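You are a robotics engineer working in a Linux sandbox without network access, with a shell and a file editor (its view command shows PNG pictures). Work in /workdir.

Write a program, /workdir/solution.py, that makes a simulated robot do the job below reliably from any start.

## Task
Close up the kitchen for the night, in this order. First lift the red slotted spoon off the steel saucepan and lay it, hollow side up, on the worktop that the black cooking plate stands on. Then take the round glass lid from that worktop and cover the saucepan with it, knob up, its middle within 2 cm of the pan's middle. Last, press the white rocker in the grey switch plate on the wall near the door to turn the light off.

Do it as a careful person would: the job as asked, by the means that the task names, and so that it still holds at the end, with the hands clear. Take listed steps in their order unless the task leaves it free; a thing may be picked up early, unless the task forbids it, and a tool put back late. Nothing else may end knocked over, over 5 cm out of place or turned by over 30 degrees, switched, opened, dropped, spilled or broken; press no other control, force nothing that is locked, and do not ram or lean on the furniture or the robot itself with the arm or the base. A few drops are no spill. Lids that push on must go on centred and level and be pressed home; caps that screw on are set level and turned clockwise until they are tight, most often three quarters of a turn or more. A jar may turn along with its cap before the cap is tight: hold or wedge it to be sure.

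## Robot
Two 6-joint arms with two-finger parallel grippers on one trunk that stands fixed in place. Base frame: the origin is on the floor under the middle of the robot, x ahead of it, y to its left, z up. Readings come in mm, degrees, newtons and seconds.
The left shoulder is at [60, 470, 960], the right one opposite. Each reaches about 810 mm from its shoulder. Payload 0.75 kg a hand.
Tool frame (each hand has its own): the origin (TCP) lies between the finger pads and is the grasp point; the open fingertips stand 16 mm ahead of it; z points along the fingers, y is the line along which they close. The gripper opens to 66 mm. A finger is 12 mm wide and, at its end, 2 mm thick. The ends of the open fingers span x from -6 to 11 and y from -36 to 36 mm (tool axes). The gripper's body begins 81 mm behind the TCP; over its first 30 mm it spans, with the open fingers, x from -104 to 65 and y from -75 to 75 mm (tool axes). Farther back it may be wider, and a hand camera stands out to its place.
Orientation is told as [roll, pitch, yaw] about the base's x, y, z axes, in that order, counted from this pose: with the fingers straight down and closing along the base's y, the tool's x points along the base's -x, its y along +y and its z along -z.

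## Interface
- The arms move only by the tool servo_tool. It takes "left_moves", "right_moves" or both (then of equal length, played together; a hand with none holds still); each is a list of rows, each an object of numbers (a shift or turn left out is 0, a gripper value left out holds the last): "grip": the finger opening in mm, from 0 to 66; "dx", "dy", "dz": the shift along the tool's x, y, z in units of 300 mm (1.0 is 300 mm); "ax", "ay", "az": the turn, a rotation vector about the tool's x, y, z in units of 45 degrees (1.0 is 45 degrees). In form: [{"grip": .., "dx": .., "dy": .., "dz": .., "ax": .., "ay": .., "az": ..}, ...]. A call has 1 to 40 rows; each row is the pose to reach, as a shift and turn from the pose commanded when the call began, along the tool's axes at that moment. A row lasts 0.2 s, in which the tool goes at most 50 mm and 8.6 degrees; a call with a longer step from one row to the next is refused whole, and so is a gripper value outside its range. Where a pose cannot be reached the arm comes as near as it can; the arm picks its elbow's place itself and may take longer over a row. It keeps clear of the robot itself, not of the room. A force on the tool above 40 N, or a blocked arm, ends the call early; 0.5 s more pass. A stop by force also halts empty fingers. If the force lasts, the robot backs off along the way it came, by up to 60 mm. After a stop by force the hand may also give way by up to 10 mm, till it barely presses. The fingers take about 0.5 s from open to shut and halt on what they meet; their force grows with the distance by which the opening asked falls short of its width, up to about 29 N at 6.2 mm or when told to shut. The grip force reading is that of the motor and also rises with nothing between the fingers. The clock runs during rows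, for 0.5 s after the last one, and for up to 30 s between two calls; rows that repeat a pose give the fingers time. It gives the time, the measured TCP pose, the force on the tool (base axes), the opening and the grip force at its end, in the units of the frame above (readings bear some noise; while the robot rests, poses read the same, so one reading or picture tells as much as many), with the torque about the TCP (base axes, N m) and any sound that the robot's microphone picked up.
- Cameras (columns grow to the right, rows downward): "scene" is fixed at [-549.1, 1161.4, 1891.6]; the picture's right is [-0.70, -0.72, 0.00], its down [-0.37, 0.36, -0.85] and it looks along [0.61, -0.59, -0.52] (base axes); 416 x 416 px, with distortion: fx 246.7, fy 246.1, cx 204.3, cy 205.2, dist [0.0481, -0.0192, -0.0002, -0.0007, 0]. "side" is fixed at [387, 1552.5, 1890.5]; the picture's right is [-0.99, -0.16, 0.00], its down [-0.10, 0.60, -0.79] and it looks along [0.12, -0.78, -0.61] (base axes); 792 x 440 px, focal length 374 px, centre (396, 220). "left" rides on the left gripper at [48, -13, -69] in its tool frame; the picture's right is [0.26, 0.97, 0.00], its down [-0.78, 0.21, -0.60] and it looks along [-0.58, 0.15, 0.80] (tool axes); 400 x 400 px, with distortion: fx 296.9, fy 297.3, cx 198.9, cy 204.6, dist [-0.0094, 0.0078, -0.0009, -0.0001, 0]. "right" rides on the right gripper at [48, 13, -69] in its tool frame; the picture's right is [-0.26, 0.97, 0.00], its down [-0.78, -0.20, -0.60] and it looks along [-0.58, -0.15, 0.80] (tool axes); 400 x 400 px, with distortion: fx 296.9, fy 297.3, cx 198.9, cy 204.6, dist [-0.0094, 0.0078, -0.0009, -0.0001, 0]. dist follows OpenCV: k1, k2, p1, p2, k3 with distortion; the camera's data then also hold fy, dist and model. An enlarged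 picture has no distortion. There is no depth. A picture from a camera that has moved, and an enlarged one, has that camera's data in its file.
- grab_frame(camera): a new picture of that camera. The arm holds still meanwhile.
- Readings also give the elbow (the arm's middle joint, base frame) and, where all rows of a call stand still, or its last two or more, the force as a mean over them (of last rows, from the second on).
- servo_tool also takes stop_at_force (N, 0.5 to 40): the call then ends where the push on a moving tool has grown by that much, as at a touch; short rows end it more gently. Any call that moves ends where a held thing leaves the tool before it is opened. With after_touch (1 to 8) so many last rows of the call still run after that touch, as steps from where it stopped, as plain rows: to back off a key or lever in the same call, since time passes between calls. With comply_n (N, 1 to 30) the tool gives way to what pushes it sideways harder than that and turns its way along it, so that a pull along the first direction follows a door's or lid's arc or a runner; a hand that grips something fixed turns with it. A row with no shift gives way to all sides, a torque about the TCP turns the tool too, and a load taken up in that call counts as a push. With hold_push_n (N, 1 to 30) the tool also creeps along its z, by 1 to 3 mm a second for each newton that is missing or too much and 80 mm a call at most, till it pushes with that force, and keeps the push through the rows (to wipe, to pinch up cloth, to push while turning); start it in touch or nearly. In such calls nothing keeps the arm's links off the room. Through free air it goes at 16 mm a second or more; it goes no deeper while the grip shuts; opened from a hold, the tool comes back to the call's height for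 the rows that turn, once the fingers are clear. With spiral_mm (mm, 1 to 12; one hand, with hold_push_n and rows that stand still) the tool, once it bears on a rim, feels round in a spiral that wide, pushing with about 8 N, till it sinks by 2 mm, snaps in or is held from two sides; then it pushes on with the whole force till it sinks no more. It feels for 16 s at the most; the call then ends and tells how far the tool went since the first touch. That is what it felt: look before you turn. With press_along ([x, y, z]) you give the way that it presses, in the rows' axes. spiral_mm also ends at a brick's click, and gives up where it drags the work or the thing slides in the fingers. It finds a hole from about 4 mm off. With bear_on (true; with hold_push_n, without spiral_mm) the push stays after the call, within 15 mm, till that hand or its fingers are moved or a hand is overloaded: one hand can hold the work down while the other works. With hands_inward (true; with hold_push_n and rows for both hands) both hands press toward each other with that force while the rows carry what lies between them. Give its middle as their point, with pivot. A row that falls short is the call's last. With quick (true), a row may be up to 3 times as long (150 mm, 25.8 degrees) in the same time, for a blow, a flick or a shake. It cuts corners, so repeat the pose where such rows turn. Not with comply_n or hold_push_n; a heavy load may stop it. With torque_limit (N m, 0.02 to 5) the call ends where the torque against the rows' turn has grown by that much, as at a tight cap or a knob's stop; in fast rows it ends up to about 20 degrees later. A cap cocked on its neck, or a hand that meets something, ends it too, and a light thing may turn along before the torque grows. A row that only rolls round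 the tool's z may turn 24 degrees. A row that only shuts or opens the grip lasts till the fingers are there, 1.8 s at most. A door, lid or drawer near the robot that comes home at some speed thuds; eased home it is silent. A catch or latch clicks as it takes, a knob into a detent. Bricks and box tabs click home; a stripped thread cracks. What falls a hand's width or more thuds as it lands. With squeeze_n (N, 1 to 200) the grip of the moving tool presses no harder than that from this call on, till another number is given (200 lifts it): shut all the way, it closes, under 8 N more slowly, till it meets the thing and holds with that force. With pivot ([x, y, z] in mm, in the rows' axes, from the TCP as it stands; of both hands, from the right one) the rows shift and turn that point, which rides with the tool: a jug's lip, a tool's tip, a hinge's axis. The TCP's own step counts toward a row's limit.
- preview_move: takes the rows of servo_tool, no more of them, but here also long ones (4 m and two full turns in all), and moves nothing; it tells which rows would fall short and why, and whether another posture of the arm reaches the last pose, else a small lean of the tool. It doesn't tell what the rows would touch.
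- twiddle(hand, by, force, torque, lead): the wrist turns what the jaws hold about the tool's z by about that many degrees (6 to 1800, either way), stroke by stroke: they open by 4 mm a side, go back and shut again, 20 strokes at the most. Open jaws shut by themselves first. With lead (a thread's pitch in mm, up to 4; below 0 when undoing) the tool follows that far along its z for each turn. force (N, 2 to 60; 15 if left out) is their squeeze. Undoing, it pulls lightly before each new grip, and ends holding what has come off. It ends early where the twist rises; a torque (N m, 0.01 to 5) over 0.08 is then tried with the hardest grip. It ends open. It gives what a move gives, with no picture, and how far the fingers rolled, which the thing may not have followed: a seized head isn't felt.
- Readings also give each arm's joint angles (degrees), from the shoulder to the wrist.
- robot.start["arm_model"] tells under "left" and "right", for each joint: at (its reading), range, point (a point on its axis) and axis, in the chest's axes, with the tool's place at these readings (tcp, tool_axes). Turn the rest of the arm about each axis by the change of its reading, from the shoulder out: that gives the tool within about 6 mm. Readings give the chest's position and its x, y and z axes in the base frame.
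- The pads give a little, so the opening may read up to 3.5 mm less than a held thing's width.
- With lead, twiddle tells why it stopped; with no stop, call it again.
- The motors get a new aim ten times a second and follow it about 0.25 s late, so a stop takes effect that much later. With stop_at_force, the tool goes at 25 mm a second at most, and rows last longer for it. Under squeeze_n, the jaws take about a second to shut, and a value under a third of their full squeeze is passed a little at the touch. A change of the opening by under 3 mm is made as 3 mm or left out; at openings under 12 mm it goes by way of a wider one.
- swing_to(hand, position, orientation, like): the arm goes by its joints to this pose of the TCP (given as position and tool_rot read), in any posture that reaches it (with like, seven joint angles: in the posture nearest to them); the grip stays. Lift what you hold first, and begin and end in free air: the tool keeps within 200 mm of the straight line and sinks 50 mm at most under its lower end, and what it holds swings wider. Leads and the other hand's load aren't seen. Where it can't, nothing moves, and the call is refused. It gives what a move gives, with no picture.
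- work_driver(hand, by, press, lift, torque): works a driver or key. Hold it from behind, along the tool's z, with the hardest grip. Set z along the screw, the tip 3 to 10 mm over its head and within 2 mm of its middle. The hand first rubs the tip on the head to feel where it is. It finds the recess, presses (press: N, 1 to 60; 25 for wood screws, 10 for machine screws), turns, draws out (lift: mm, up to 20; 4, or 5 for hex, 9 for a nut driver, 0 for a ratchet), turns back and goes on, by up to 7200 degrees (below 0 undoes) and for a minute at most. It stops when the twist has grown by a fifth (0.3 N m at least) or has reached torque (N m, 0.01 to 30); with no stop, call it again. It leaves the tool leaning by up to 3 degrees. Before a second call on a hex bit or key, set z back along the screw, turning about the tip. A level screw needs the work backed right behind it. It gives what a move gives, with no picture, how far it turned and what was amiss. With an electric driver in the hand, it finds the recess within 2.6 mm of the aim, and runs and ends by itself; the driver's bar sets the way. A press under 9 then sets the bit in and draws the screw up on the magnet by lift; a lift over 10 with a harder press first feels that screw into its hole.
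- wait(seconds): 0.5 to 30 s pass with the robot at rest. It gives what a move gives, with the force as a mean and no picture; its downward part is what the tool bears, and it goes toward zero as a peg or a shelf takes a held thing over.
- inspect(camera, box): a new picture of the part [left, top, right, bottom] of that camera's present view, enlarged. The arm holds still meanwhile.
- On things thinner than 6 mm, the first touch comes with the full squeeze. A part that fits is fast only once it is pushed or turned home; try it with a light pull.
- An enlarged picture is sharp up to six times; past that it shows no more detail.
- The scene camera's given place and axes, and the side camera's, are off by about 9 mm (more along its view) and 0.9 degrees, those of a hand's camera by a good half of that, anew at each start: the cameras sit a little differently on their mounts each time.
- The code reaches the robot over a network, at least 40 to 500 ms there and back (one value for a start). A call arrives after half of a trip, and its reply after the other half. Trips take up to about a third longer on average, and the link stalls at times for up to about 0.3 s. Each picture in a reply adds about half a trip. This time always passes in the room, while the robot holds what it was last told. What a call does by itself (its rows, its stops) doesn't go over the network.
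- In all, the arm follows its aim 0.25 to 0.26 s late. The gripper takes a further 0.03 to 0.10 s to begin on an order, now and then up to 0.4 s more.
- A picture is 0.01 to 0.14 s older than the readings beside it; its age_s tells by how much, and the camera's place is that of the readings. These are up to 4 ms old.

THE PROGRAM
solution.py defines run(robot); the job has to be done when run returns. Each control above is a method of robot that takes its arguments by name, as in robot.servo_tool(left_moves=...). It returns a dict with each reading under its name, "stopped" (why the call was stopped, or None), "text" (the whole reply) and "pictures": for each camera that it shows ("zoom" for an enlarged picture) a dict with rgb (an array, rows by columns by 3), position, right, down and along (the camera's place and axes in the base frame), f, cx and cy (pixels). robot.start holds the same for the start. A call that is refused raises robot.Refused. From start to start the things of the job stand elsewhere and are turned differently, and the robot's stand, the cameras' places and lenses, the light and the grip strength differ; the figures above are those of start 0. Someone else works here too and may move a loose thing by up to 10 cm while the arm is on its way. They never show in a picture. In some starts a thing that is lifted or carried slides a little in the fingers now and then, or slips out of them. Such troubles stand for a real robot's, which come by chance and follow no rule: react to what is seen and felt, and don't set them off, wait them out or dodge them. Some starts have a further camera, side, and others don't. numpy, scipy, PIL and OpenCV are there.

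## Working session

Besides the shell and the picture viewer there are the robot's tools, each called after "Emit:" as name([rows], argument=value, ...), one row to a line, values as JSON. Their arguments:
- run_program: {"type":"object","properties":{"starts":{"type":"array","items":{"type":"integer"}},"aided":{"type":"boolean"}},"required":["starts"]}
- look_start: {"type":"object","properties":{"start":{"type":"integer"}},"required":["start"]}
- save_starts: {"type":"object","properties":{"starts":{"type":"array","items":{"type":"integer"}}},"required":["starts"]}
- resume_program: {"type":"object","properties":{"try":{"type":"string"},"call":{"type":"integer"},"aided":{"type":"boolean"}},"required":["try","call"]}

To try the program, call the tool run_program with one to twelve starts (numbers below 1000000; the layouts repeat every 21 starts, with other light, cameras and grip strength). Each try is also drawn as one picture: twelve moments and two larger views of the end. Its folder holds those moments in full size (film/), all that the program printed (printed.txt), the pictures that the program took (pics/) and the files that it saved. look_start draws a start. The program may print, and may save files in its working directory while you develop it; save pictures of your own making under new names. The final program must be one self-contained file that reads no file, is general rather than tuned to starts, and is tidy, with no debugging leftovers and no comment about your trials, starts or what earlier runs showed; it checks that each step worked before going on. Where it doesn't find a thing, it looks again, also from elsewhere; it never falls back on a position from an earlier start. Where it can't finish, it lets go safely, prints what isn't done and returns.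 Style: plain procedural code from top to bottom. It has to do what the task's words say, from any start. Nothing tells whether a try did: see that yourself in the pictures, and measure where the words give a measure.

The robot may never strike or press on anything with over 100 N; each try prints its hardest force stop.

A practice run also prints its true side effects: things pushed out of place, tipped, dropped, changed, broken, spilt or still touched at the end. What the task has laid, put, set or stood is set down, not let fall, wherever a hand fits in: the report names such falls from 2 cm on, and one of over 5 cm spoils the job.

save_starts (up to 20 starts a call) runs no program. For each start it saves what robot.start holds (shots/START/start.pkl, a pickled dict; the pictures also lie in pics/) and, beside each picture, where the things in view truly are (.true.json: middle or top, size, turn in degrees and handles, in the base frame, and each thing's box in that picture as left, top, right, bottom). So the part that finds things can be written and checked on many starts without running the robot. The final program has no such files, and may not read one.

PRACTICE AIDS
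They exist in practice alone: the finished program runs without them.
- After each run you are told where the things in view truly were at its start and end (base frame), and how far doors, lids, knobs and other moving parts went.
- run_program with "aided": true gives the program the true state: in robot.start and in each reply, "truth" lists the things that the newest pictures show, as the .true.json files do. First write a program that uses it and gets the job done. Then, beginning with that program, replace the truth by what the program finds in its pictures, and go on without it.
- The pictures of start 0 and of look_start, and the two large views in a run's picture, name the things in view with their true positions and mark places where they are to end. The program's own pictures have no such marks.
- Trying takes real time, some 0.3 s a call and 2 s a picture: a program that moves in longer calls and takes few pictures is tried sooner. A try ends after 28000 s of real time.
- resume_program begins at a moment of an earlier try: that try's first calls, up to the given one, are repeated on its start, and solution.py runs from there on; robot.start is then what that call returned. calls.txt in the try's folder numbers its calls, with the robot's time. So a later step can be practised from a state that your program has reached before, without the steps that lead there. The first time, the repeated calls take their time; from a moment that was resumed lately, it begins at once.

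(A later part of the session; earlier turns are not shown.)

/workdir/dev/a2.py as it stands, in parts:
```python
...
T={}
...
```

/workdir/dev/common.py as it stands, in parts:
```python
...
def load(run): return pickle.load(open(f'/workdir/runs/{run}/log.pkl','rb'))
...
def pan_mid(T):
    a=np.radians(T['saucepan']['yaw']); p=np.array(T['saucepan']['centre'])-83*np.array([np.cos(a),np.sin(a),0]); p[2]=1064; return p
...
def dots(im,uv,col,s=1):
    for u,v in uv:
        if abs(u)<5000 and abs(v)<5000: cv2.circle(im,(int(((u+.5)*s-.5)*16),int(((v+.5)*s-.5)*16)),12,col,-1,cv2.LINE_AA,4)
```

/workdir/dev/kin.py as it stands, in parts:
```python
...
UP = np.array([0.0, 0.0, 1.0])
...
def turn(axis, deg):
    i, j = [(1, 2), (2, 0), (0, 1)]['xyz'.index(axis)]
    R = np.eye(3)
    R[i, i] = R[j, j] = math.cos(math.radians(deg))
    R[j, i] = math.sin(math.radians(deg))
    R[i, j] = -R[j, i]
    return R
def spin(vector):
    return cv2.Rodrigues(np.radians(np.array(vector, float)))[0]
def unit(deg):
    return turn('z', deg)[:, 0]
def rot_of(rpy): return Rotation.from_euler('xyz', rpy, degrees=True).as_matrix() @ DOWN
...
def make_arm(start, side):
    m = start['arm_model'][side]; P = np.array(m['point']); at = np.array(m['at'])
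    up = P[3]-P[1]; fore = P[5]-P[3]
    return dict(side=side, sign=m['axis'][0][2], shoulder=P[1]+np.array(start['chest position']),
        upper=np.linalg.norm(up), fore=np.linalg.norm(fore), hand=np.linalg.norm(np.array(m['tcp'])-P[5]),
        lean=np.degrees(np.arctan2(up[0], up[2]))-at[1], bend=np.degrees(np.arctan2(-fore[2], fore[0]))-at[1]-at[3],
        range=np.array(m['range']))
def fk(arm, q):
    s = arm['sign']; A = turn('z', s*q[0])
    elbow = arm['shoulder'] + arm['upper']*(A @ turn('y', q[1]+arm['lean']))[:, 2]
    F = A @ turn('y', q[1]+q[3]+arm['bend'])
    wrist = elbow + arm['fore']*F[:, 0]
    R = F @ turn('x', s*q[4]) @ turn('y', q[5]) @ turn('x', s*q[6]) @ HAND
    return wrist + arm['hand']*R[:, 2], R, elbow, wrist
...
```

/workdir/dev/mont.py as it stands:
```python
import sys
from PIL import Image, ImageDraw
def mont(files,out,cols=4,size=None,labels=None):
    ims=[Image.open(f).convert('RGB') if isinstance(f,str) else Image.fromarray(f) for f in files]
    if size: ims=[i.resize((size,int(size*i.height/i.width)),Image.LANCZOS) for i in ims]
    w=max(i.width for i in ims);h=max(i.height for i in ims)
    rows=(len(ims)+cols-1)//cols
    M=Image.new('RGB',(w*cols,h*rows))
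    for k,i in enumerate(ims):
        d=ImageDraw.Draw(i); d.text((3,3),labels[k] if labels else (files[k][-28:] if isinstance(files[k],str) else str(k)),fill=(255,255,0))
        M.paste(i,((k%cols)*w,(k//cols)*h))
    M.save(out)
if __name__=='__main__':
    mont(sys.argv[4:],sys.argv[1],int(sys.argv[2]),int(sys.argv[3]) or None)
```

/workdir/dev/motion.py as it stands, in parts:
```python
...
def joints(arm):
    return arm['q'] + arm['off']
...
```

View /tmp/m.png

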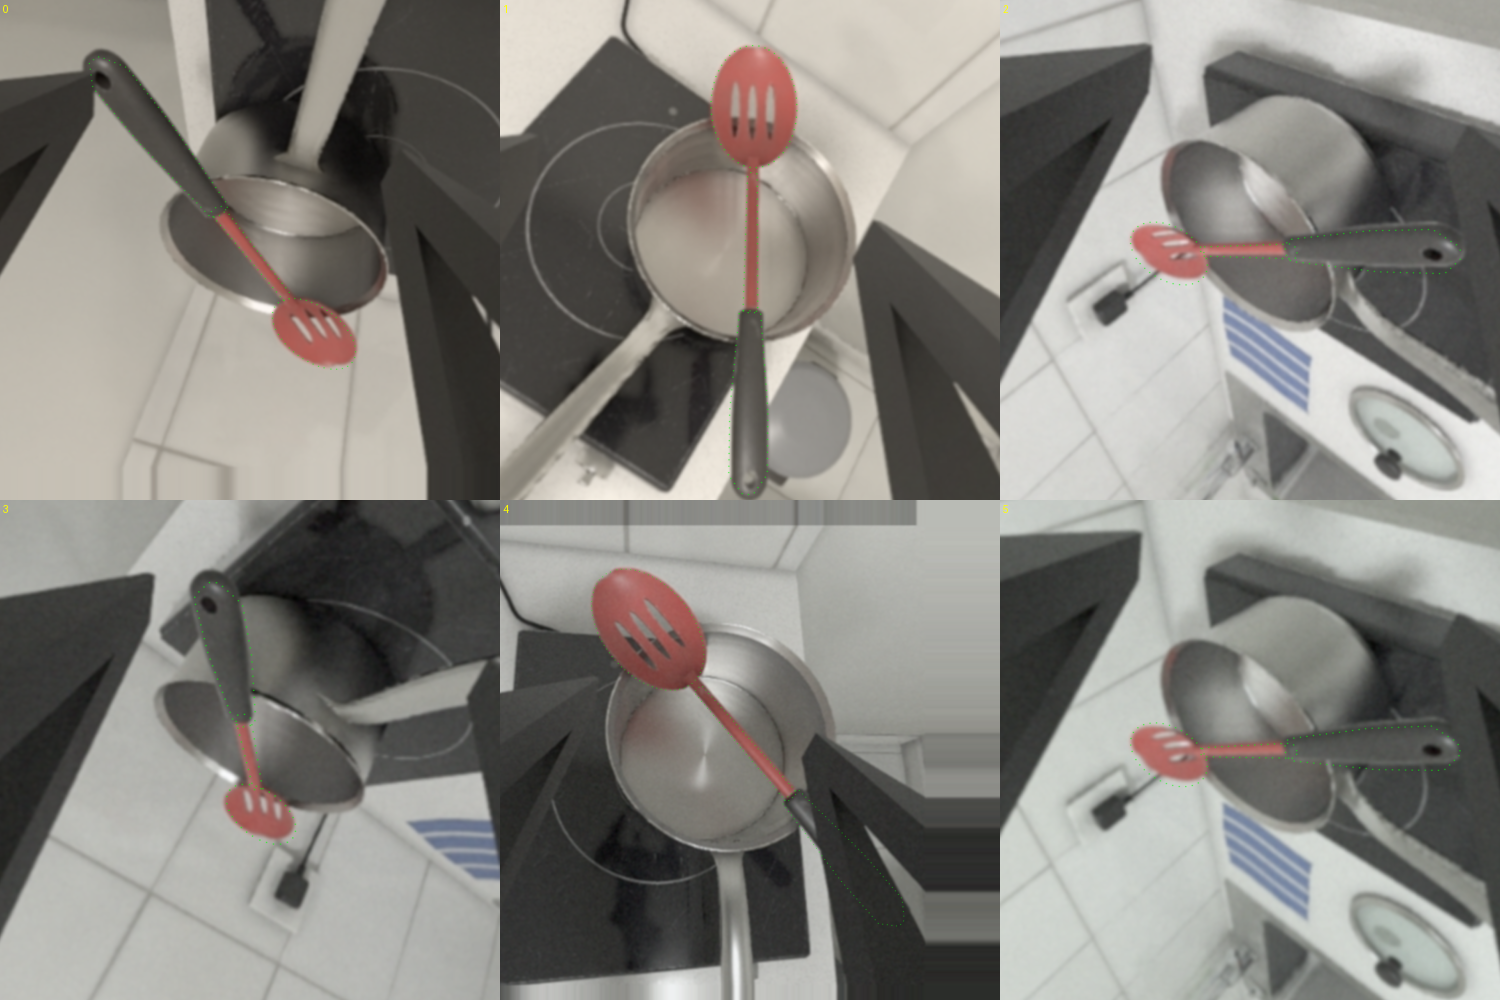

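```bash
cd /workdir/dev; cat > shapes.py <<'E'
def ring(radius, z, stretch=1.0, x=0.0, slope=0.0, count=64):
    a = np.linspace(0, 2 * np.pi, count, endpoint=False)
    along = stretch * radius * np.cos(a)
    return np.c_[x + along, radius * np.sin(a), z + slope * along]


def rod(*sections):
    """A bar along x, from oval sections (x, z, half width, half height)."""
    a = np.linspace(0, 2 * np.pi, 12, endpoint=False)
    return np.vstack([np.c_[np.full(12, x), b * np.cos(a), z + c * np.sin(a)] for x, z, b, c in sections])


def block(xs, ys, zs):
    return np.array([[x, y, z] for x in xs for y in ys for z in zs], float)


def finger(width, side, back=-45.0):
    k = (16.7 - back) / 61.7
    corners = [(4.95, 0, 16.7), (4.95, 1.8, 16.7), (4.95 + 19.15 * k, 4.76 * k, back), (4.95 + 12.95 * k, 1.8 + 25.55 * k, back)]
    return np.array([[s * x, side * (width / 2 + 0.38 + y), z] for s in (1, -1) for x, y, z in corners])


SHAPES = {
    'pan': [(ring(88.4, 0), 'grey', 0), (ring(83.5, -6), 'grey', 0)],
    'lid': [(np.r_[ring(90, -2), ring(90, 2)], 'grey', 0), (ring(79.3, 0), 'grey', 0),
            (np.r_[ring(20, 40), ring(20, 45), ring(15, 49)], 'grey', 1)],
    'spoon': [(np.r_[ring(33.5, 8.3, 1.42, 111, 0.17), ring(20, 0, 1.42, 111, 0.17)], 'red', -1),
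              (rod((-44, 0, 5, 3.5), (60, 2, 4, 3.5)), 'red', -1),
              (rod((-161, -3, 4, 2), (-150, -3, 12, 7), (-110, -2, 12, 7), (-44, -1, 7.7, 6.5)), 'grey', 0)],
}
E
cat > see.py <<'E'
def axes_of(picture):
    U, _, V = np.linalg.svd(np.array([picture['right'], picture['down'], picture['along']], float).T)
    return U @ V


def make_view(arm, picture):
    """A hand camera's picture without distortion, with its edge maps and the arm's joints."""
    K = np.array([[picture['f'], 0, picture['cx']], [0, picture.get('fy', picture['f']), picture['cy']], [0, 0, 1.0]])
    size = picture['rgb'].shape[1::-1]
    maps = cv2.initUndistortRectifyMap(K, np.array(picture.get('dist', np.zeros(5)), float), None, K, size, cv2.CV_32FC1)
    rgb = cv2.remap(picture['rgb'].astype(np.float32), *maps, cv2.INTER_LINEAR, borderMode=cv2.BORDER_REPLICATE)
    rgb = cv2.GaussianBlur(rgb, (0, 0), 0.7)
    red = (rgb[..., 0] - rgb[..., 1]) / (rgb[..., 0] + rgb[..., 1] + 40)
    view = dict(arm=arm, q=arm['q'].copy(), K=K, size=size, rgb=rgb, grey=np.log(rgb.mean(2) + 25), red=2 * (red - np.median(red)))
    for name in ('grey', 'red'):
        soft = cv2.GaussianBlur(view[name], (0, 0), 1.3)
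        slope = np.dstack(np.gradient(soft)[::-1])
        view[name + ' slope'] = slope / np.sqrt((slope ** 2).sum(2, keepdims=True) + 0.02 ** 2)
    view['hidden'] = np.zeros(red.shape, bool)
    for side in (1, -1):
        view['hidden'] |= cover(view, eye_of(arm), finger(arm['width'], side, -58), 4)
    return view


def eye_of(arm):
    """The camera's place and axes in the tool frame."""
    return arm['eye'] + arm['mount'][:3], spin(arm['mount'][3:]) @ arm['axes']


def camera_of(view):
    p, R = fk(view['arm'], view['q'] + view['arm']['off'])[:2]
    eye, axes = eye_of(view['arm'])
    return p + R @ eye, R @ axes


def within(pose, other):
    """The pose `other` in the frame of `pose`."""
    return pose[1].T @ (other[0] - pose[0]), pose[1].T @ other[1]


def shifted(pose, by):
    return pose[0] + by[:3], spin(by[3:]) @ pose[1]


def project(view, camera, points):
    d = (points - camera[0]) @ camera[1]
    depth = np.maximum(d[..., 2:], 1.0)
    return d[..., :2] / depth * np.diag(view['K'])[:2] + view['K'][:2, 2], d[..., 2]


def sample(image, uv):
    uv = np.clip(uv, -9, 9999).astype(np.float32)
    return cv2.remap(image, uv[..., 0], uv[..., 1], cv2.INTER_LINEAR, borderMode=cv2.BORDER_REPLICATE)


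def pixel(view, uv):
    """Row and column indices of places in a picture, and which of them are in plain sight."""
    inside = ((uv > 4) & (uv < np.array(view['size']) - 5)).all(-1)
    at = np.where(inside[..., None], uv + 0.5, 0).astype(int)
    at = at[..., 1], at[..., 0]
    return at, inside & ~view['hidden'][at]


def hull_of(view, camera, cloud):
    uv, depth = project(view, camera, cloud)
    front = np.flatnonzero(depth > 6)
    if len(front) < 3:
        return front[:0], uv[:0], depth[:0]
    order = front[cv2.convexHull(uv[front].astype(np.float32), returnPoints=False)[:, 0]]
    return order, uv[order], depth[order]


def cover(view, camera, cloud, grow=0):
    mask = np.zeros(view['grey'].shape, np.uint8)
    uv = hull_of(view, camera, cloud)[1]
    if len(uv):
        cv2.fillConvexPoly(mask, np.round(uv).astype(np.int32), 1)
    return cv2.dilate(mask, np.ones((2 * grow + 1,) * 2, np.uint8)) > 0


def outline(view, camera, cloud, gap=5.0, count=None):
    """Points on the silhouette of a convex part, their pixels and the outward normals there."""
    order, uv, depth = hull_of(view, camera, cloud)
    if len(order) < 3:
        return np.zeros((0, 3)), np.zeros((0, 2)), np.zeros((0, 2))
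    side = np.roll(uv, -1, 0) - uv
    length = np.linalg.norm(side, axis=1) + 1e-9
    ends = np.cumsum(length)
    count = count or int(np.clip(ends[-1] / gap, 8, 600))
    at = (np.arange(count) + 0.5) * ends[-1] / count
    k = np.searchsorted(ends, at)
    nxt = (k + 1) % len(order)
    t = (at - ends[k] + length[k]) / length[k]
    pixels = uv[k] + side[k] * t[:, None]
    t = t * depth[k] / (t * depth[k] + (1 - t) * depth[nxt])
    points = cloud[order[k]] + (cloud[order[nxt]] - cloud[order[k]]) * t[:, None]
    return points, pixels, side[k][:, ::-1] * [1, -1] / length[k][:, None]


def find_edges(image, uv, normals, reach, sign):
    """For each point the best edge along its normal: the distance to it, and its strength."""
    t = np.arange(-reach - 1.5, reach + 1.6, 0.5)
    spots = uv[:, None] + t[None, :, None] * normals[:, None]
    aside = (normals[:, ::-1] * [1, -1])[:, None]
    profile = sum(sample(image, spots + k * aside) for k in (-1.5, 0, 1.5)) / 3
    slope = (profile[:, 4:] - profile[:, :-4]) / 2
    slope = slope * sign if sign else abs(slope)
    a, b, c = slope[:, :-2], slope[:, 1:-1], slope[:, 2:]
    t = t[3:-3]
    worth = np.where((b >= a) & (b > c) & (b > 0), np.sqrt(abs(b)) * np.exp(-0.5 * (t / reach) ** 2), 0)
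    pick = (np.arange(len(uv)), worth.argmax(1))
    a, b, c = a[pick], b[pick], c[pick]
    shift = t[pick[1]] + 0.25 * np.clip((a - c) / np.minimum(a - 2 * b + c, -1e-9), -1, 1)
    return shift, np.where(worth[pick] > 0, b, 0)


def match(view, camera, shape, reach):
    """Pairs the outline of a shape with edges: model points, their edges' planes and which were found."""
    points, planes, found, parts = [np.zeros((0, 3))], [np.zeros((0, 3))], [np.zeros(0, bool)], [np.zeros(0, int)]
    for number, (cloud, channel, sign) in enumerate(shape):
        spots, uv, normals = outline(view, camera, cloud)
        seen = pixel(view, uv)[1]
        if not seen.any():
            continue
        spots, uv, normals = spots[seen], uv[seen], normals[seen]
        shift, strength = find_edges(view[channel], uv, normals, reach, sign)
        lines = np.c_[normals, -(normals * uv).sum(1) - shift]
        points.append(spots)
        planes.append(lines @ view['K'] / project(view, camera, spots)[1][:, None])
        found.append(strength > 0.015)
        parts.append(np.full(len(spots), number))
    return [np.concatenate(each) for each in (points, planes, found, parts)]


def track(view, camera, shape, start, prior, spread, reaches=(5, 4, 3, 2.5, 2, 2)):
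    """Pulls a pose onto the picture's edges, held to `prior` by `spread` (mm and degrees)."""
    by = np.r_[start[0] - prior[0], Rotation.from_matrix(start[1] @ prior[1].T).as_rotvec(degrees=True)]
    hold = 1 / np.array(spread, float) ** 2
    for reach in reaches:
        points, planes, found, parts = match(view, within(shifted(prior, by), camera), shape, reach)
        pull = planes @ camera[1].T
        for _ in range(3):
            pose = shifted(prior, by)
            arms = points @ pose[1].T
            miss = ((arms + pose[0] - camera[0]) * pull).sum(1)
            weight = found / (1 + (miss * 3 / reach) ** 2) / 2
            J = np.c_[pull, np.radians(np.cross(arms, pull))]
            by = by - np.linalg.solve(J.T @ (J * weight[:, None]) + np.diag(hold), J.T @ (weight * miss) + hold * by)
    good = found & (abs(miss) < 1.0)
    shares = np.bincount(parts, good, len(shape)) / (np.bincount(parts, minlength=len(shape)) + 3.0)
    return dict(pose=shifted(prior, by), shares=shares, count=good.sum(), points=points[good], planes=planes[good])


def rate(view, camera, shape, place, R, shifts):
    """How well the edges of a picture fit a shape at each of many places."""
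    above = dict(K=np.diag([3000.0, 3000.0, 1.0])), (3000 * UP, np.diag([1.0, -1.0, -1.0]))
    origins = ((place + shifts - camera[0]) @ camera[1]).astype(np.float32)[:, None]
    focal, middle = np.diag(view['K'])[:2].astype(np.float32), view['K'][:2, 2].astype(np.float32)
    total, seen = 0.0, 0.0
    for cloud, channel, sign in shape:
        points, _, normals = outline(*above, cloud, count=24)
        A = R.T @ camera[1]
        along = (np.c_[normals[:, ::-1], 0 * normals[:, 0]] @ A).astype(np.float32)
        d = origins + (points @ A).astype(np.float32)
        xy = d[..., :2] / np.maximum(d[..., 2:], 1)
        at, visible = pixel(view, xy * focal + middle)
        t = along[:, :2] - xy * along[:, 2:]
        g = view[channel + ' slope'][at]
        size = (t ** 2).sum(-1) + 1e-9
        across = (g[..., 1] * t[..., 0] - g[..., 0] * t[..., 1]) * -np.sign((camera[0] - place) @ R[:, 2])
        fit = sign * across * abs(across) if sign else across ** 2 - (g * t).sum(-1) ** 2
        total = total + (fit / size * visible).sum(1)
        seen = seen + visible.sum(1)
    return total / (0.5 * seen + 12 * len(shape))
E
cat > vcommon.py <<'E'
from common import *
for _f in ('shapes','see'): exec(open(f'/workdir/dev/{_f}.py').read())
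def arm_of(start,side):
    a=make_arm(start,side); a.update(off=np.zeros(7),mount=np.zeros(6),q=np.array(start[side+'_joint angles']),width=start[side+'_gripper_width'])
    R=rot_of(start[side+'_tool_rot']); pic=start['pictures'][side]; a['eye']=R.T@(pic['position']-np.array(start[side+'_position'])); a['axes']=R.T@axes_of(pic); return a
def show(view,sets,s=2,gamma=.7):
    im=cv2.resize((255*(np.clip(view['rgb'],0,255)/255)**gamma).astype(np.uint8),None,fx=s,fy=s,interpolation=cv2.INTER_CUBIC)
    for uv,col in sets: dots(im,uv,col,s)
    return im
def lines_of(view,camera,shape,pose,col=(0,255,0)):
    return [(outline(view,within(pose,camera),C,4)[1],col) for C,_,_ in shape]
E
cat > shapefit.py <<'E'
from vcommon import *
def outline_w(view,camera,cloud,gap=5.):
    order,uv,depth=hull_of(view,camera,cloud)
    if len(order)<3: return None
    side=np.roll(uv,-1,0)-uv; length=np.linalg.norm(side,axis=1)+1e-9; ends=np.cumsum(length); at=np.arange(gap/2,ends[-1],gap)
    k=np.searchsorted(ends,at); nxt=(k+1)%len(order); t=(at-ends[k]+length[k])/length[k]; px=uv[k]+side[k]*t[:,None]
    t=t*depth[k]/(t*depth[k]+(1-t)*depth[nxt]); n=side[k][:,::-1]*[1,-1]/length[k][:,None]
    ok=pixel(view,px)[1]; return order[k][ok],order[nxt][ok],t[ok],px[ok],n[ok]
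def views004():
    A=[v for v in pickle.load(open('ba.pkl','rb')) if v['r']['tag']=='pic']; V=[]; arms={}
    MOUNT={'004_start0':[1.2,-4.1,-5.3]}
    for v in A:
        if v['run'] not in arms: arms[v['run']]=arm_of(load(v['run'])[0],'left'); arms[v['run']]['mount'][:3]=MOUNT.get(v['run'],[-1.3,4.6,2.6])
        a=arms[v['run']]; a['q']=v['r']['q']; w=make_view(a,v['pic']); w['cam']=(v['c']+v['x'][:3],spin(v['x'][3:])@v['R']); w['T']=v['T']; w['run']=v['run']; V.append(w)
    return V
def fit(V,P,sig,shape,place,spread,its=10,minc=40):
    keys=list(P); P0=np.array([P[k] for k in keys],float); x=P0.copy(); sg=np.array([sig.get(k,3.) for k in keys]); spread=np.array(spread,float)
    for v in V: v['pose']=place(v)
    for it in range(its):
        parts=shape(dict(zip(keys,x))); dparts=[shape(dict(zip(keys,x+e*.01))) for e in np.eye(len(x))]
        H=np.diag(1/sg**2); b=(x-P0)/sg**2; stats=[[] for _ in parts]; sh=[]
        for v in V:
            pr=place(v); f=track(v,v['cam'],parts,v['pose'],pr,spread,(5,4,3,2) if it<2 else (2,2)); v['pose']=p,R=f['pose']; v['fit']=f
            if f['count']<minc: continue
            sh.append(f['shares']); cam=within(v['pose'],v['cam']); rows=[]
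            for i,(C,ch,sign) in enumerate(parts):
                o=outline_w(v,cam,C)
                if o is None or not len(o[0]): continue
                a,c,t,px,n=o; t=t[:,None]; d,g=find_edges(v[ch],px,n,3 if it<its/2 else 2,sign); m=C[a]*(1-t)+C[c]*t
                pull=(np.c_[n,-(n*px).sum(1)]@v['K']/project(v,cam,m)[1][:,None])@v['cam'][1].T
                Jd=np.stack([(((D[i][0][a]*(1-t)+D[i][0][c]*t-m)@R.T)*pull).sum(1)/.01 for D in dparts],1)
                w=np.sqrt((g>.015)/(1+(d/.7)**2)/2); rows.append(np.c_[-d,pull,np.radians(np.cross(m@R.T,pull)),Jd]*w[:,None]); stats[i]+=list(abs(d[g>.015]))
            M=np.vstack(rows); r,Jx,Jd=M[:,0],M[:,1:7],M[:,7:]; by=np.r_[p-pr[0],Rotation.from_matrix(R@pr[1].T).as_rotvec(degrees=True)]
            K=Jd.T@Jx@np.linalg.inv(Jx.T@Jx+np.diag(1/spread**2)); H+=Jd.T@Jd-K@Jx.T@Jd; b+=Jd.T@r-K@(Jx.T@r+by/spread**2)
        x=x-np.linalg.solve(H,b)*1.3
    print({k:round(float(a),2) for k,a in zip(keys,x)},'med',[round(float(np.median(s)),2) for s in stats],'shares',np.median(sh,0),len(sh)); return shape(dict(zip(keys,x)))
def draw(V,parts,half,out,n=6,mid=np.zeros(3)):
    ims=[]
    for v in V:
        uv,d=project(v,within(v['pose'],v['cam']),mid)
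        if (uv<60).any() or (uv>340).any() or d<0 or v['fit']['count']<40: continue
        im=show(v,lines_of(v,v['cam'],parts,v['pose']),4); h=int(half*297/d*4); u,w=(uv*4).astype(int)
        ims.append(cv2.resize(cv2.getRectSubPix(im,(2*h,2*h),(float(u),float(w))),(500,500),interpolation=cv2.INTER_AREA))
    mont(ims[::max(1,len(ims)//n)][:n],out,3)
if __name__=='__main__':
    V=views004()
    def sp(v): t=v['T']['slotted spoon']; return np.r_[t['centre'][:2],1073.],turn('z',t['yaw'])
    def shape(P):
        return [(np.r_[ring(P['b'],P['bz'],P['a']/P['b'],P['bx'],P['sl'],32),ring(P['b']*.6,P['bz']-P['dp'],P['a']/P['b'],P['bx'],P['sl'],16)],'red',-1),
         (rod((-44,P['z0'],P['w0'],P['t']),(58,P['z1'],P['w1'],P['t'])),'red',-1),
         (rod((P['h0'],P['hz0'],P['hw0'],P['ht0']),(-153,P['hz0'],P['hw1'],P['ht1']),(-135,P['hz0'],P['hw2'],P['ht2']),(P['h1'],P['hz1'],P['hw3'],P['ht3'])),'grey',0)]
    P=dict(b=33,a=48,bx=112,bz=8,sl=.15,dp=8,w0=4.5,w1=4.5,t=2.75,z0=0,z1=0,h0=-162,h1=-46,hw0=4,hw1=10,hw2=12,hw3=8,ht0=3,ht1=6,ht2=7,ht3=6,hz0=0,hz1=0)
    draw(V,fit(V,P,dict(sl=.1,bx=5,bz=5),shape,sp,[2,2,2,1,1,1]),180,'/tmp/m.png')
E
time python3 shapefit.py
```

```text
{'b': 33.79, 'a': 47.16, 'bx': 110.05, 'bz': 8.28, 'sl': 0.15, 'dp': 6.52, 'w0': 4.72, 'w1': 4.12, 't': 3.93, 'z0': -0.34, 'z1': 1.87, 'h0': -163.49, 'h1': -44.29, 'hw0': 7.15, 'hw1': 12.6, 'hw2': 13.14, 'hw3': 8.33, 'ht0': 5.18, 'ht1': 6.94, 'ht2': 9.85, 'ht3': 6.73, 'hz0': -3.39, 'hz1': -0.73} med [0.57, 0.29, 0.32] shares [0.47 0.85 0.84] 96
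real	0m9.748s
user	0m9.700s
sys	0m0.921s
```

View /tmp/m.png

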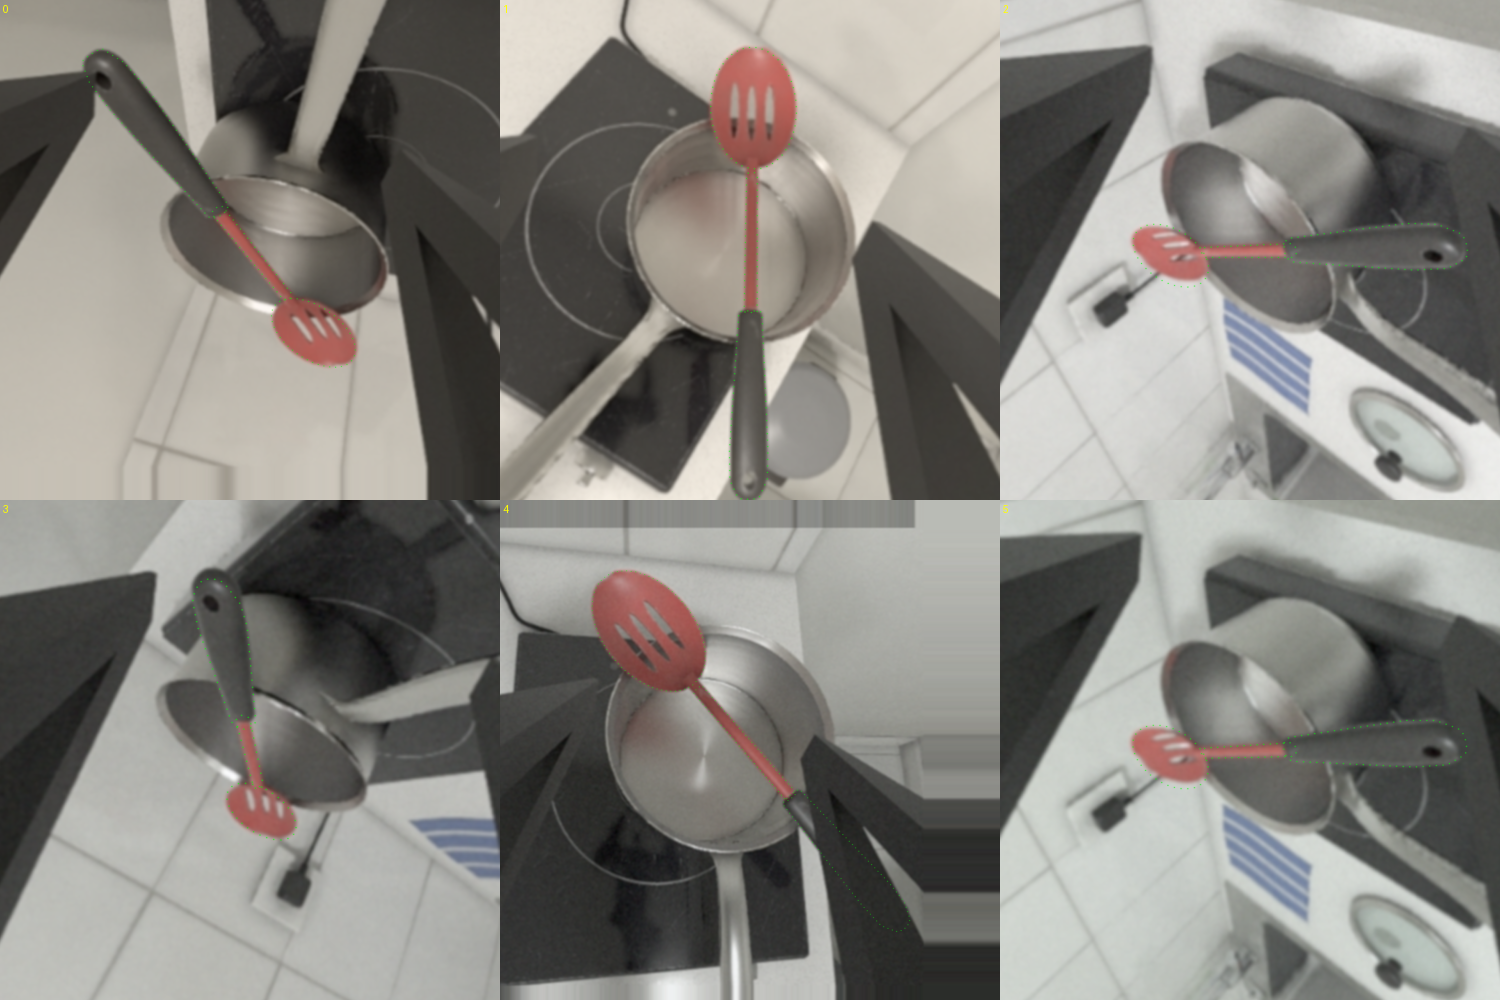

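```bash
cd /workdir/dev; cat > sf2.py <<'E'
from shapefit import *
V=views004()
def sp(v): t=v['T']['slotted spoon']; return np.r_[t['centre'][:2],1073.],turn('z',t['yaw'])
XS=[63,66,75,90,110,130,145,154,159]
def shape(P):
    xs=[P['x0']]+XS[1:-1]+[P['x1']]
    rim=np.array([[x,s*P['w%d'%i],P['z%d'%i]] for i,x in enumerate(xs) for s in(1,-1)]+[[x,s*P['w%d'%i]*.5,P['z%d'%i]-P['dp']*P['w%d'%i]/33] for i,x in enumerate(xs) for s in(1,-1)])
    return [(rim,'red',-1),
     (rod((-44,P['sz0'],P['sw0'],P['t']),(58,P['sz1'],P['sw1'],P['t'])),'red',-1),
     (rod((P['h0'],P['hz0'],P['hw0'],P['ht0']),(-153,P['hz0'],P['hw1'],P['ht1']),(-135,P['hz0'],P['hw2'],P['ht2']),(P['h1'],P['hz1'],P['hw3'],P['ht3'])),'grey',0)]
P=dict(x0=62,x1=160,dp=8,sw0=4.5,sw1=4.5,t=3.5,sz0=0,sz1=1,h0=-162,h1=-45,hw0=6,hw1=12,hw2=13,hw3=8,ht0=4,ht1=7,ht2=8,ht3=6,hz0=-2,hz1=0)
for i,x in enumerate(XS): u=(x-111)/49; P['w%d'%i]=33.5*np.sqrt(max(1-u*u,.03)); P['z%d'%i]=5+7*u+4*u*u
draw(V,fit(V,P,{},shape,sp,[2,2,2,1,1,1],16),65,'/tmp/m.png',6,np.array([111.,0,5]))
def lp(v): t=v['T']['saucepan lid']; return np.r_[t['centre'][:2],919.],np.eye(3)
def lshape(P): return [(np.r_[ring(P['r'],P['z0']),ring(P['r1'],P['z1'])],'grey',0),(ring(P['ri'],P['zi']),'grey',0),(np.r_[ring(P['k0'],P['kz0']),ring(P['k1'],P['kz1']),ring(P['k2'],P['kz2'])],'grey',1)]
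draw(V,fit(V,dict(r=90,z0=-2,r1=89.5,z1=2,ri=79.3,zi=1,k0=20,kz0=40,k1=20,kz1=45,k2=15,kz2=49),{},lshape,lp,[2,2,1.5,.4,.4,.01],12),110,'/tmp/l.png',6)
def pp(v): return pan_mid(v['T']),np.eye(3)
def pshape(P): return [(np.r_[ring(P['r'],P['z0'])],'grey',0),(ring(P['ri'],P['zi']),'grey',0)]
for v in V: v['hidden']|=cv2.dilate((v['red']>.3).astype(np.uint8),np.ones((5,5)))>0
draw(V,fit(V,dict(r=88.4,z0=0,ri=83.5,zi=-6),{},pshape,pp,[2,2,1.5,.4,.4,.01],12),115,'/tmp/p.png',6)
E
time python3 sf2.py; python3 mont.py /tmp/all.png 1 1200 /tmp/m.png /tmp/l.png
```

```text
{'x0': 64.35, 'x1': 158.42, 'dp': 14.55, 'sw0': 4.73, 'sw1': 4.12, 't': 3.93, 'sz0': -0.58, 'sz1': 1.95, 'h0': -163.59, 'h1': -44.3, 'hw0': 7.61, 'hw1': 12.63, 'hw2': 13.2, 'hw3': 8.35, 'ht0': 5.36, 'ht1': 7.14, 'ht2': 9.87, 'ht3': 6.67, 'hz0': -3.99, 'hz1': -0.98, 'w0': 6.3, 'z0': 1.92, 'w1': 12.61, 'z1': 4.08, 'w2': 23.03, 'z2': 4.2, 'w3': 31.36, 'z3': 4.36, 'w4': 34.05, 'z4': 8.73, 'w5': 29.98, 'z5': 12.8, 'w6': 23.16, 'z6': 13.71, 'w7': 15.28, 'z7': 13.4, 'w8': 8.92, 'z8': 11.68} med [0.46, 0.29, 0.32] shares [0.62 0.86 0.83] 96
{'r': 88.74, 'z0': -2.91, 'r1': 89.91, 'z1': 0.27, 'ri': 79.16, 'zi': -0.18, 'k0': 18.8, 'kz0': 37.85, 'k1': 19.83, 'kz1': 43.9, 'k2': 18.16, 'kz2': 46.05} med [0.27, 0.34, 0.2] shares [0.8  0.72 0.82] 52
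{'r': 88.36, 'z0': 0.16, 'ri': 83.01, 'zi': -5.45} med [0.29, 0.29] shares [0.84 0.76] 96
real	0m23.311s
user	0m23.104s
sys	0m1.130s
```

View /tmp/all.png

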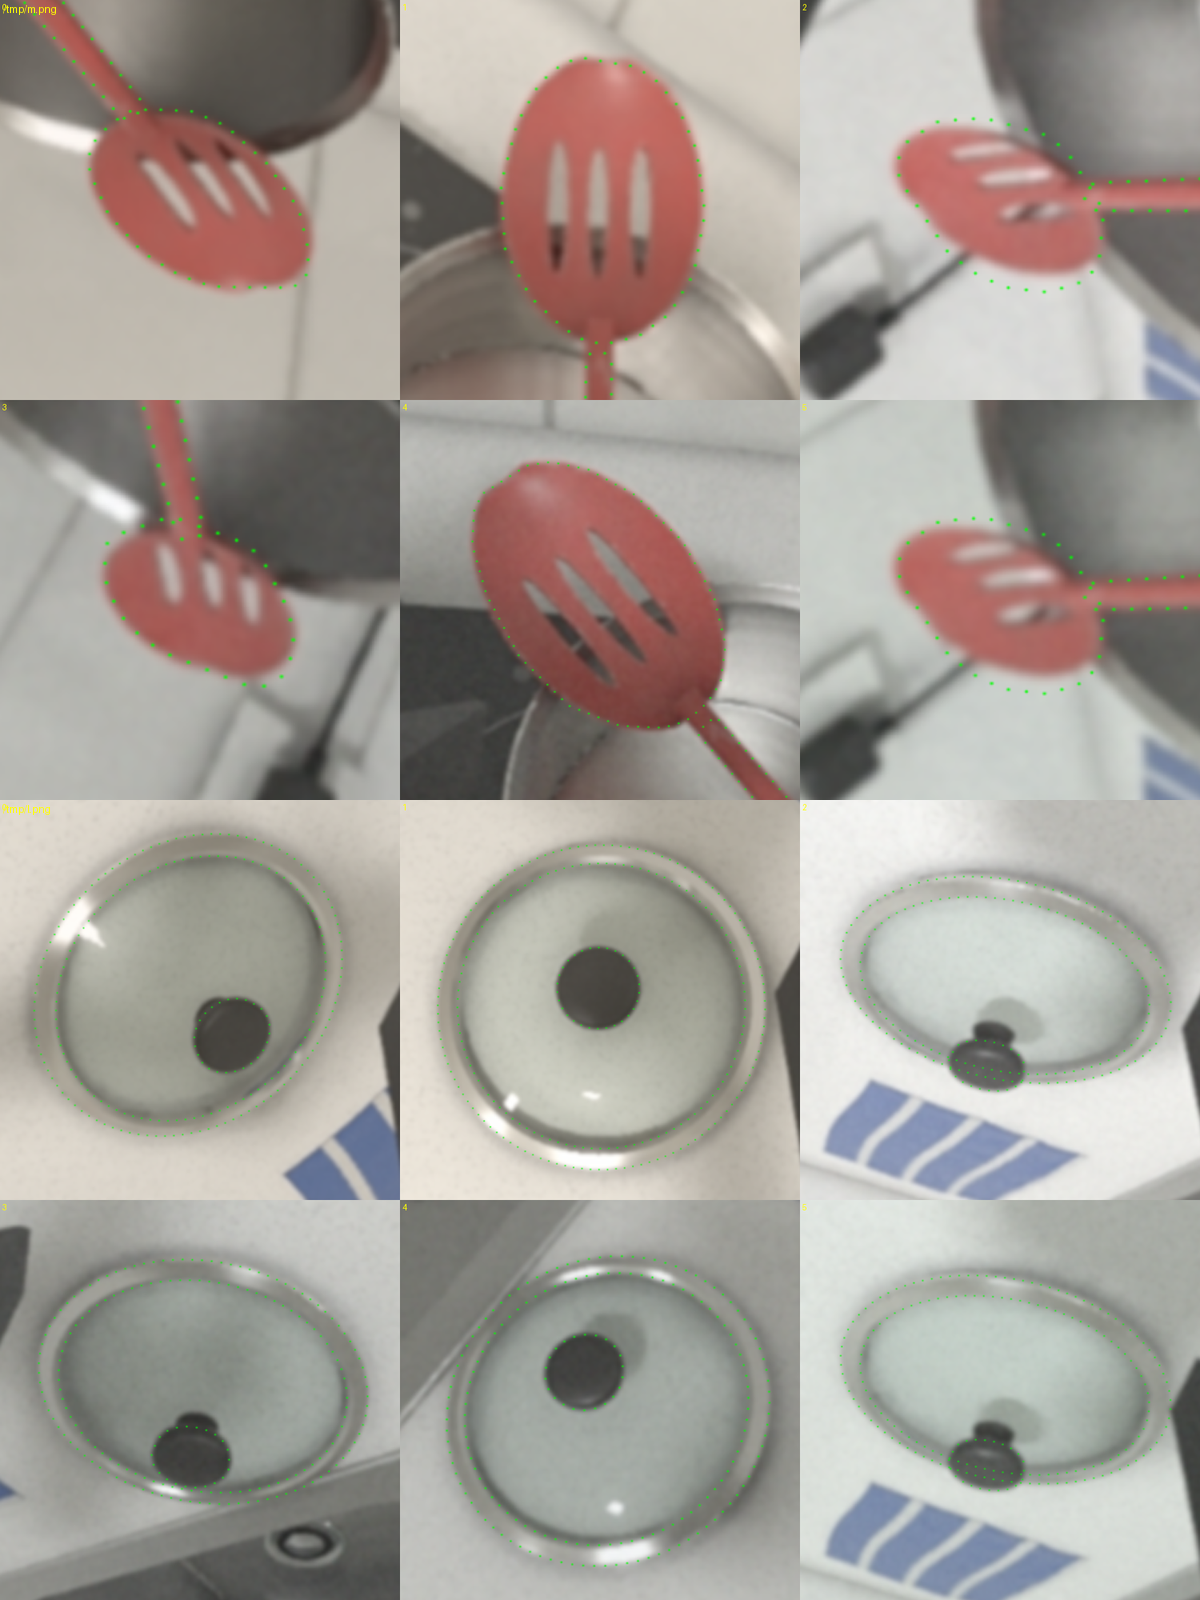

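View /tmp/p.png

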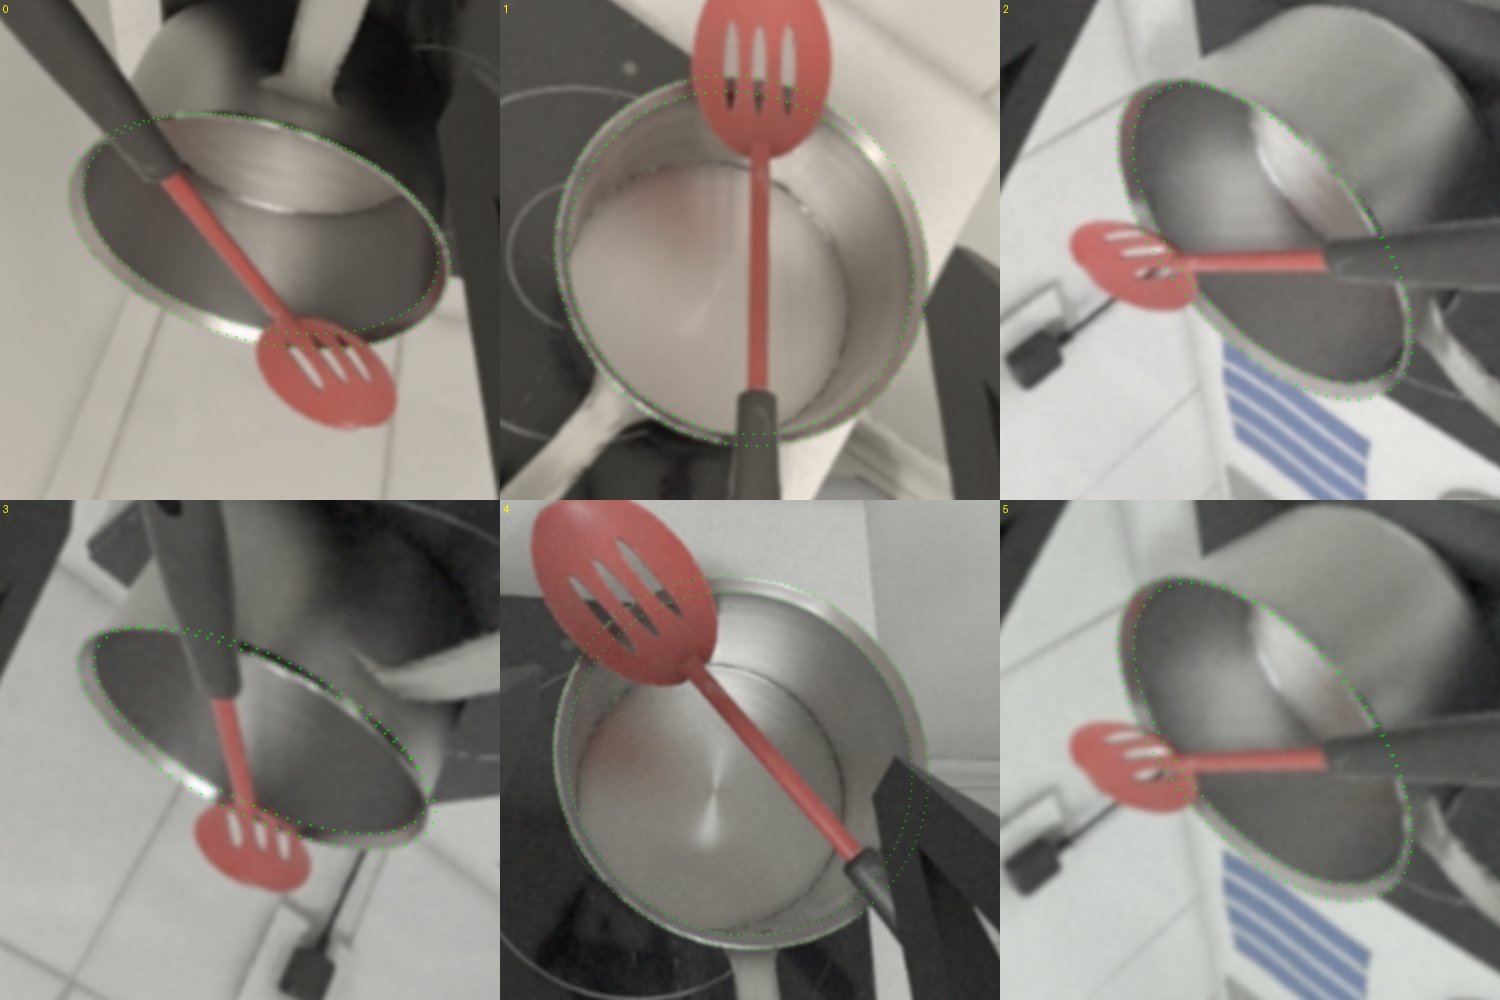

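```bash
cd /workdir/dev; python3 - <<'E'
s=open('see.py').read()
s=s.replace("return pose[0] + by[:3], spin(by[3:]) @ pose[1]","return pose[0] + by[:3], pose[1] @ spin(by[3:])")
s=s.replace("by = np.r_[start[0] - prior[0], Rotation.from_matrix(start[1] @ prior[1].T).as_rotvec(degrees=True)]","by = np.r_[start[0] - prior[0], turn_between(prior[1], start[1])]")
s=s.replace("""            arms = points @ pose[1].T
            miss = ((arms + pose[0] - camera[0]) * pull).sum(1)""","""            miss = ((points @ pose[1].T + pose[0] - camera[0]) * pull).sum(1)""")
s=s.replace("np.radians(np.cross(arms, pull))","np.radians(np.cross(points, pull @ pose[1]))")
open('see.py','w').write(s)
s=open('kin.py').read()
s=s.replace("def unit(deg):","def turn_between(A, B):\n    return np.degrees(cv2.Rodrigues(A.T @ B)[0][:, 0])\ndef unit(deg):")
open('kin.py','w').write(s)
s=open('shapefit.py').read()
s=s.replace("np.cross(m@R.T,pull)","np.cross(m,pull@R)").replace("Rotation.from_matrix(R@pr[1].T).as_rotvec(degrees=True)","turn_between(pr[1],R)")
open('shapefit.py','w').write(s)
E
cat > sf3.py <<'E'
from shapefit import *
V=views004()
def sp(v): t=v['T']['slotted spoon']; return np.r_[t['centre'][:2],1073.],turn('z',t['yaw'])
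XS=[63,66,75,90,110,130,145,154,159]
def shape(P):
    xs=[P['x0']]+XS[1:-1]+[P['x1']]
    rim=np.array([[x,s*P['w%d'%i],P['z%d'%i]] for i,x in enumerate(xs) for s in(1,-1)]+[[x,s*P['w%d'%i]*.5,P['z%d'%i]-P['dp']*P['w%d'%i]/33] for i,x in enumerate(xs) for s in(1,-1)])
    return [(rim,'red',-1),
     (rod((-44,P['sz0'],P['sw0'],P['t']),(58,P['sz1'],P['sw1'],P['t'])),'red',-1),
     (rod((P['h0'],P['hz0'],P['hw0'],P['ht0']),(-153,P['hz0'],P['hw1'],P['ht1']),(-135,P['hz0'],P['hw2'],P['ht2']),(P['h1'],P['hz1'],P['hw3'],P['ht3'])),'grey',0)]
P=dict(x0=62,x1=160,dp=8,sw0=4.5,sw1=4.5,t=3.5,sz0=0,sz1=1,h0=-162,h1=-45,hw0=6,hw1=12,hw2=13,hw3=8,ht0=4,ht1=7,ht2=8,ht3=6,hz0=-2,hz1=0)
for i,x in enumerate(XS): u=(x-111)/49; P['w%d'%i]=33.5*np.sqrt(max(1-u*u,.03)); P['z%d'%i]=5+7*u+4*u*u
draw(V,fit(V,P,{},shape,sp,[2,2,2,15,1,1],16),65,'/tmp/m.png',6,np.array([111.,0,5]))
for run in sorted({v['run'] for v in V}):
    d=np.array([np.r_[v['pose'][0]-sp(v)[0],turn_between(sp(v)[1],v['pose'][1])] for v in V if v['run']==run and v['fit']['count']>80]); print(run,np.median(d,0),d.std(0),[v['T']['slotted spoon'] for v in V if v['run']==run][0])
E
time python3 sf3.py; python3 mont.py /tmp/all.png 1 900 /tmp/m.png
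```

```text
{'x0': 64.42, 'x1': 157.92, 'dp': 10.05, 'sw0': 4.7, 'sw1': 4.05, 't': 3.92, 'sz0': -0.59, 'sz1': 2.0, 'h0': -163.69, 'h1': -44.15, 'hw0': 7.53, 'hw1': 11.99, 'hw2': 12.98, 'hw3': 8.27, 'ht0': 5.13, 'ht1': 7.1, 'ht2': 9.25, 'ht3': 6.18, 'hz0': -4.29, 'hz1': -1.11, 'w0': 6.59, 'z0': 1.69, 'w1': 11.86, 'z1': 2.75, 'w2': 22.19, 'z2': 2.55, 'w3': 29.67, 'z3': 4.52, 'w4': 32.79, 'z4': 7.07, 'w5': 29.97, 'z5': 9.62, 'w6': 23.13, 'z6': 11.42, 'w7': 14.92, 'z7': 12.25, 'w8': 8.76, 'z8': 12.08} med [0.24, 0.28, 0.32] shares [0.84 0.86 0.83] 96
004_start0 [ 0.79 -0.79 -0.08 -9.19 -0.17 -0.29] [0.52 0.5  0.48 0.61 0.14 0.35] {'name': 'slotted spoon', 'centre': [642.0, 442.0, 1078.0], 'size': [324.0, 66.0, 23.0], 'yaw': 40.0, 'tilt': 1, 'foot_top_z': [1064.0, 1092.0], 'handles': [[563.0, 375.0, 1073.0]]}
004_start2 [ 0.84 -0.01  0.25 -8.75 -0.04 -0.12] [0.57 0.61 0.47 0.92 0.16 0.19] {'name': 'slotted spoon', 'centre': [592.0, 418.0, 1078.0], 'size': [324.0, 66.0, 23.0], 'yaw': 31.0, 'tilt': 1, 'foot_top_z': [1064.0, 1092.0], 'handles': [[503.0, 364.0, 1073.0]]}
004_start23 [ 0.85 -0.27  0.22 -7.89 -0.02 -0.11] [0.52 0.61 0.35 1.44 0.15 0.16] {'name': 'slotted spoon', 'centre': [592.0, 418.0, 1078.0], 'size': [324.0, 66.0, 23.0], 'yaw': 31.0, 'tilt': 1, 'foot_top_z': [1064.0, 1092.0], 'handles': [[503.0, 364.0, 1073.0]]}
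004_start44 [ 0.76 -0.02  0.26 -8.61 -0.04 -0.15] [0.55 0.62 0.43 0.95 0.16 0.19] {'name': 'slotted spoon', 'centre': [592.0, 418.0, 1078.0], 'size': [324.0, 66.0, 23.0], 'yaw': 31.0, 'tilt': 1, 'foot_top_z': [1064.0, 1092.0], 'handles': [[503.0, 364.0, 1073.0]]}
real	0m11.453s
user	0m11.318s
sys	0m0.778s
```

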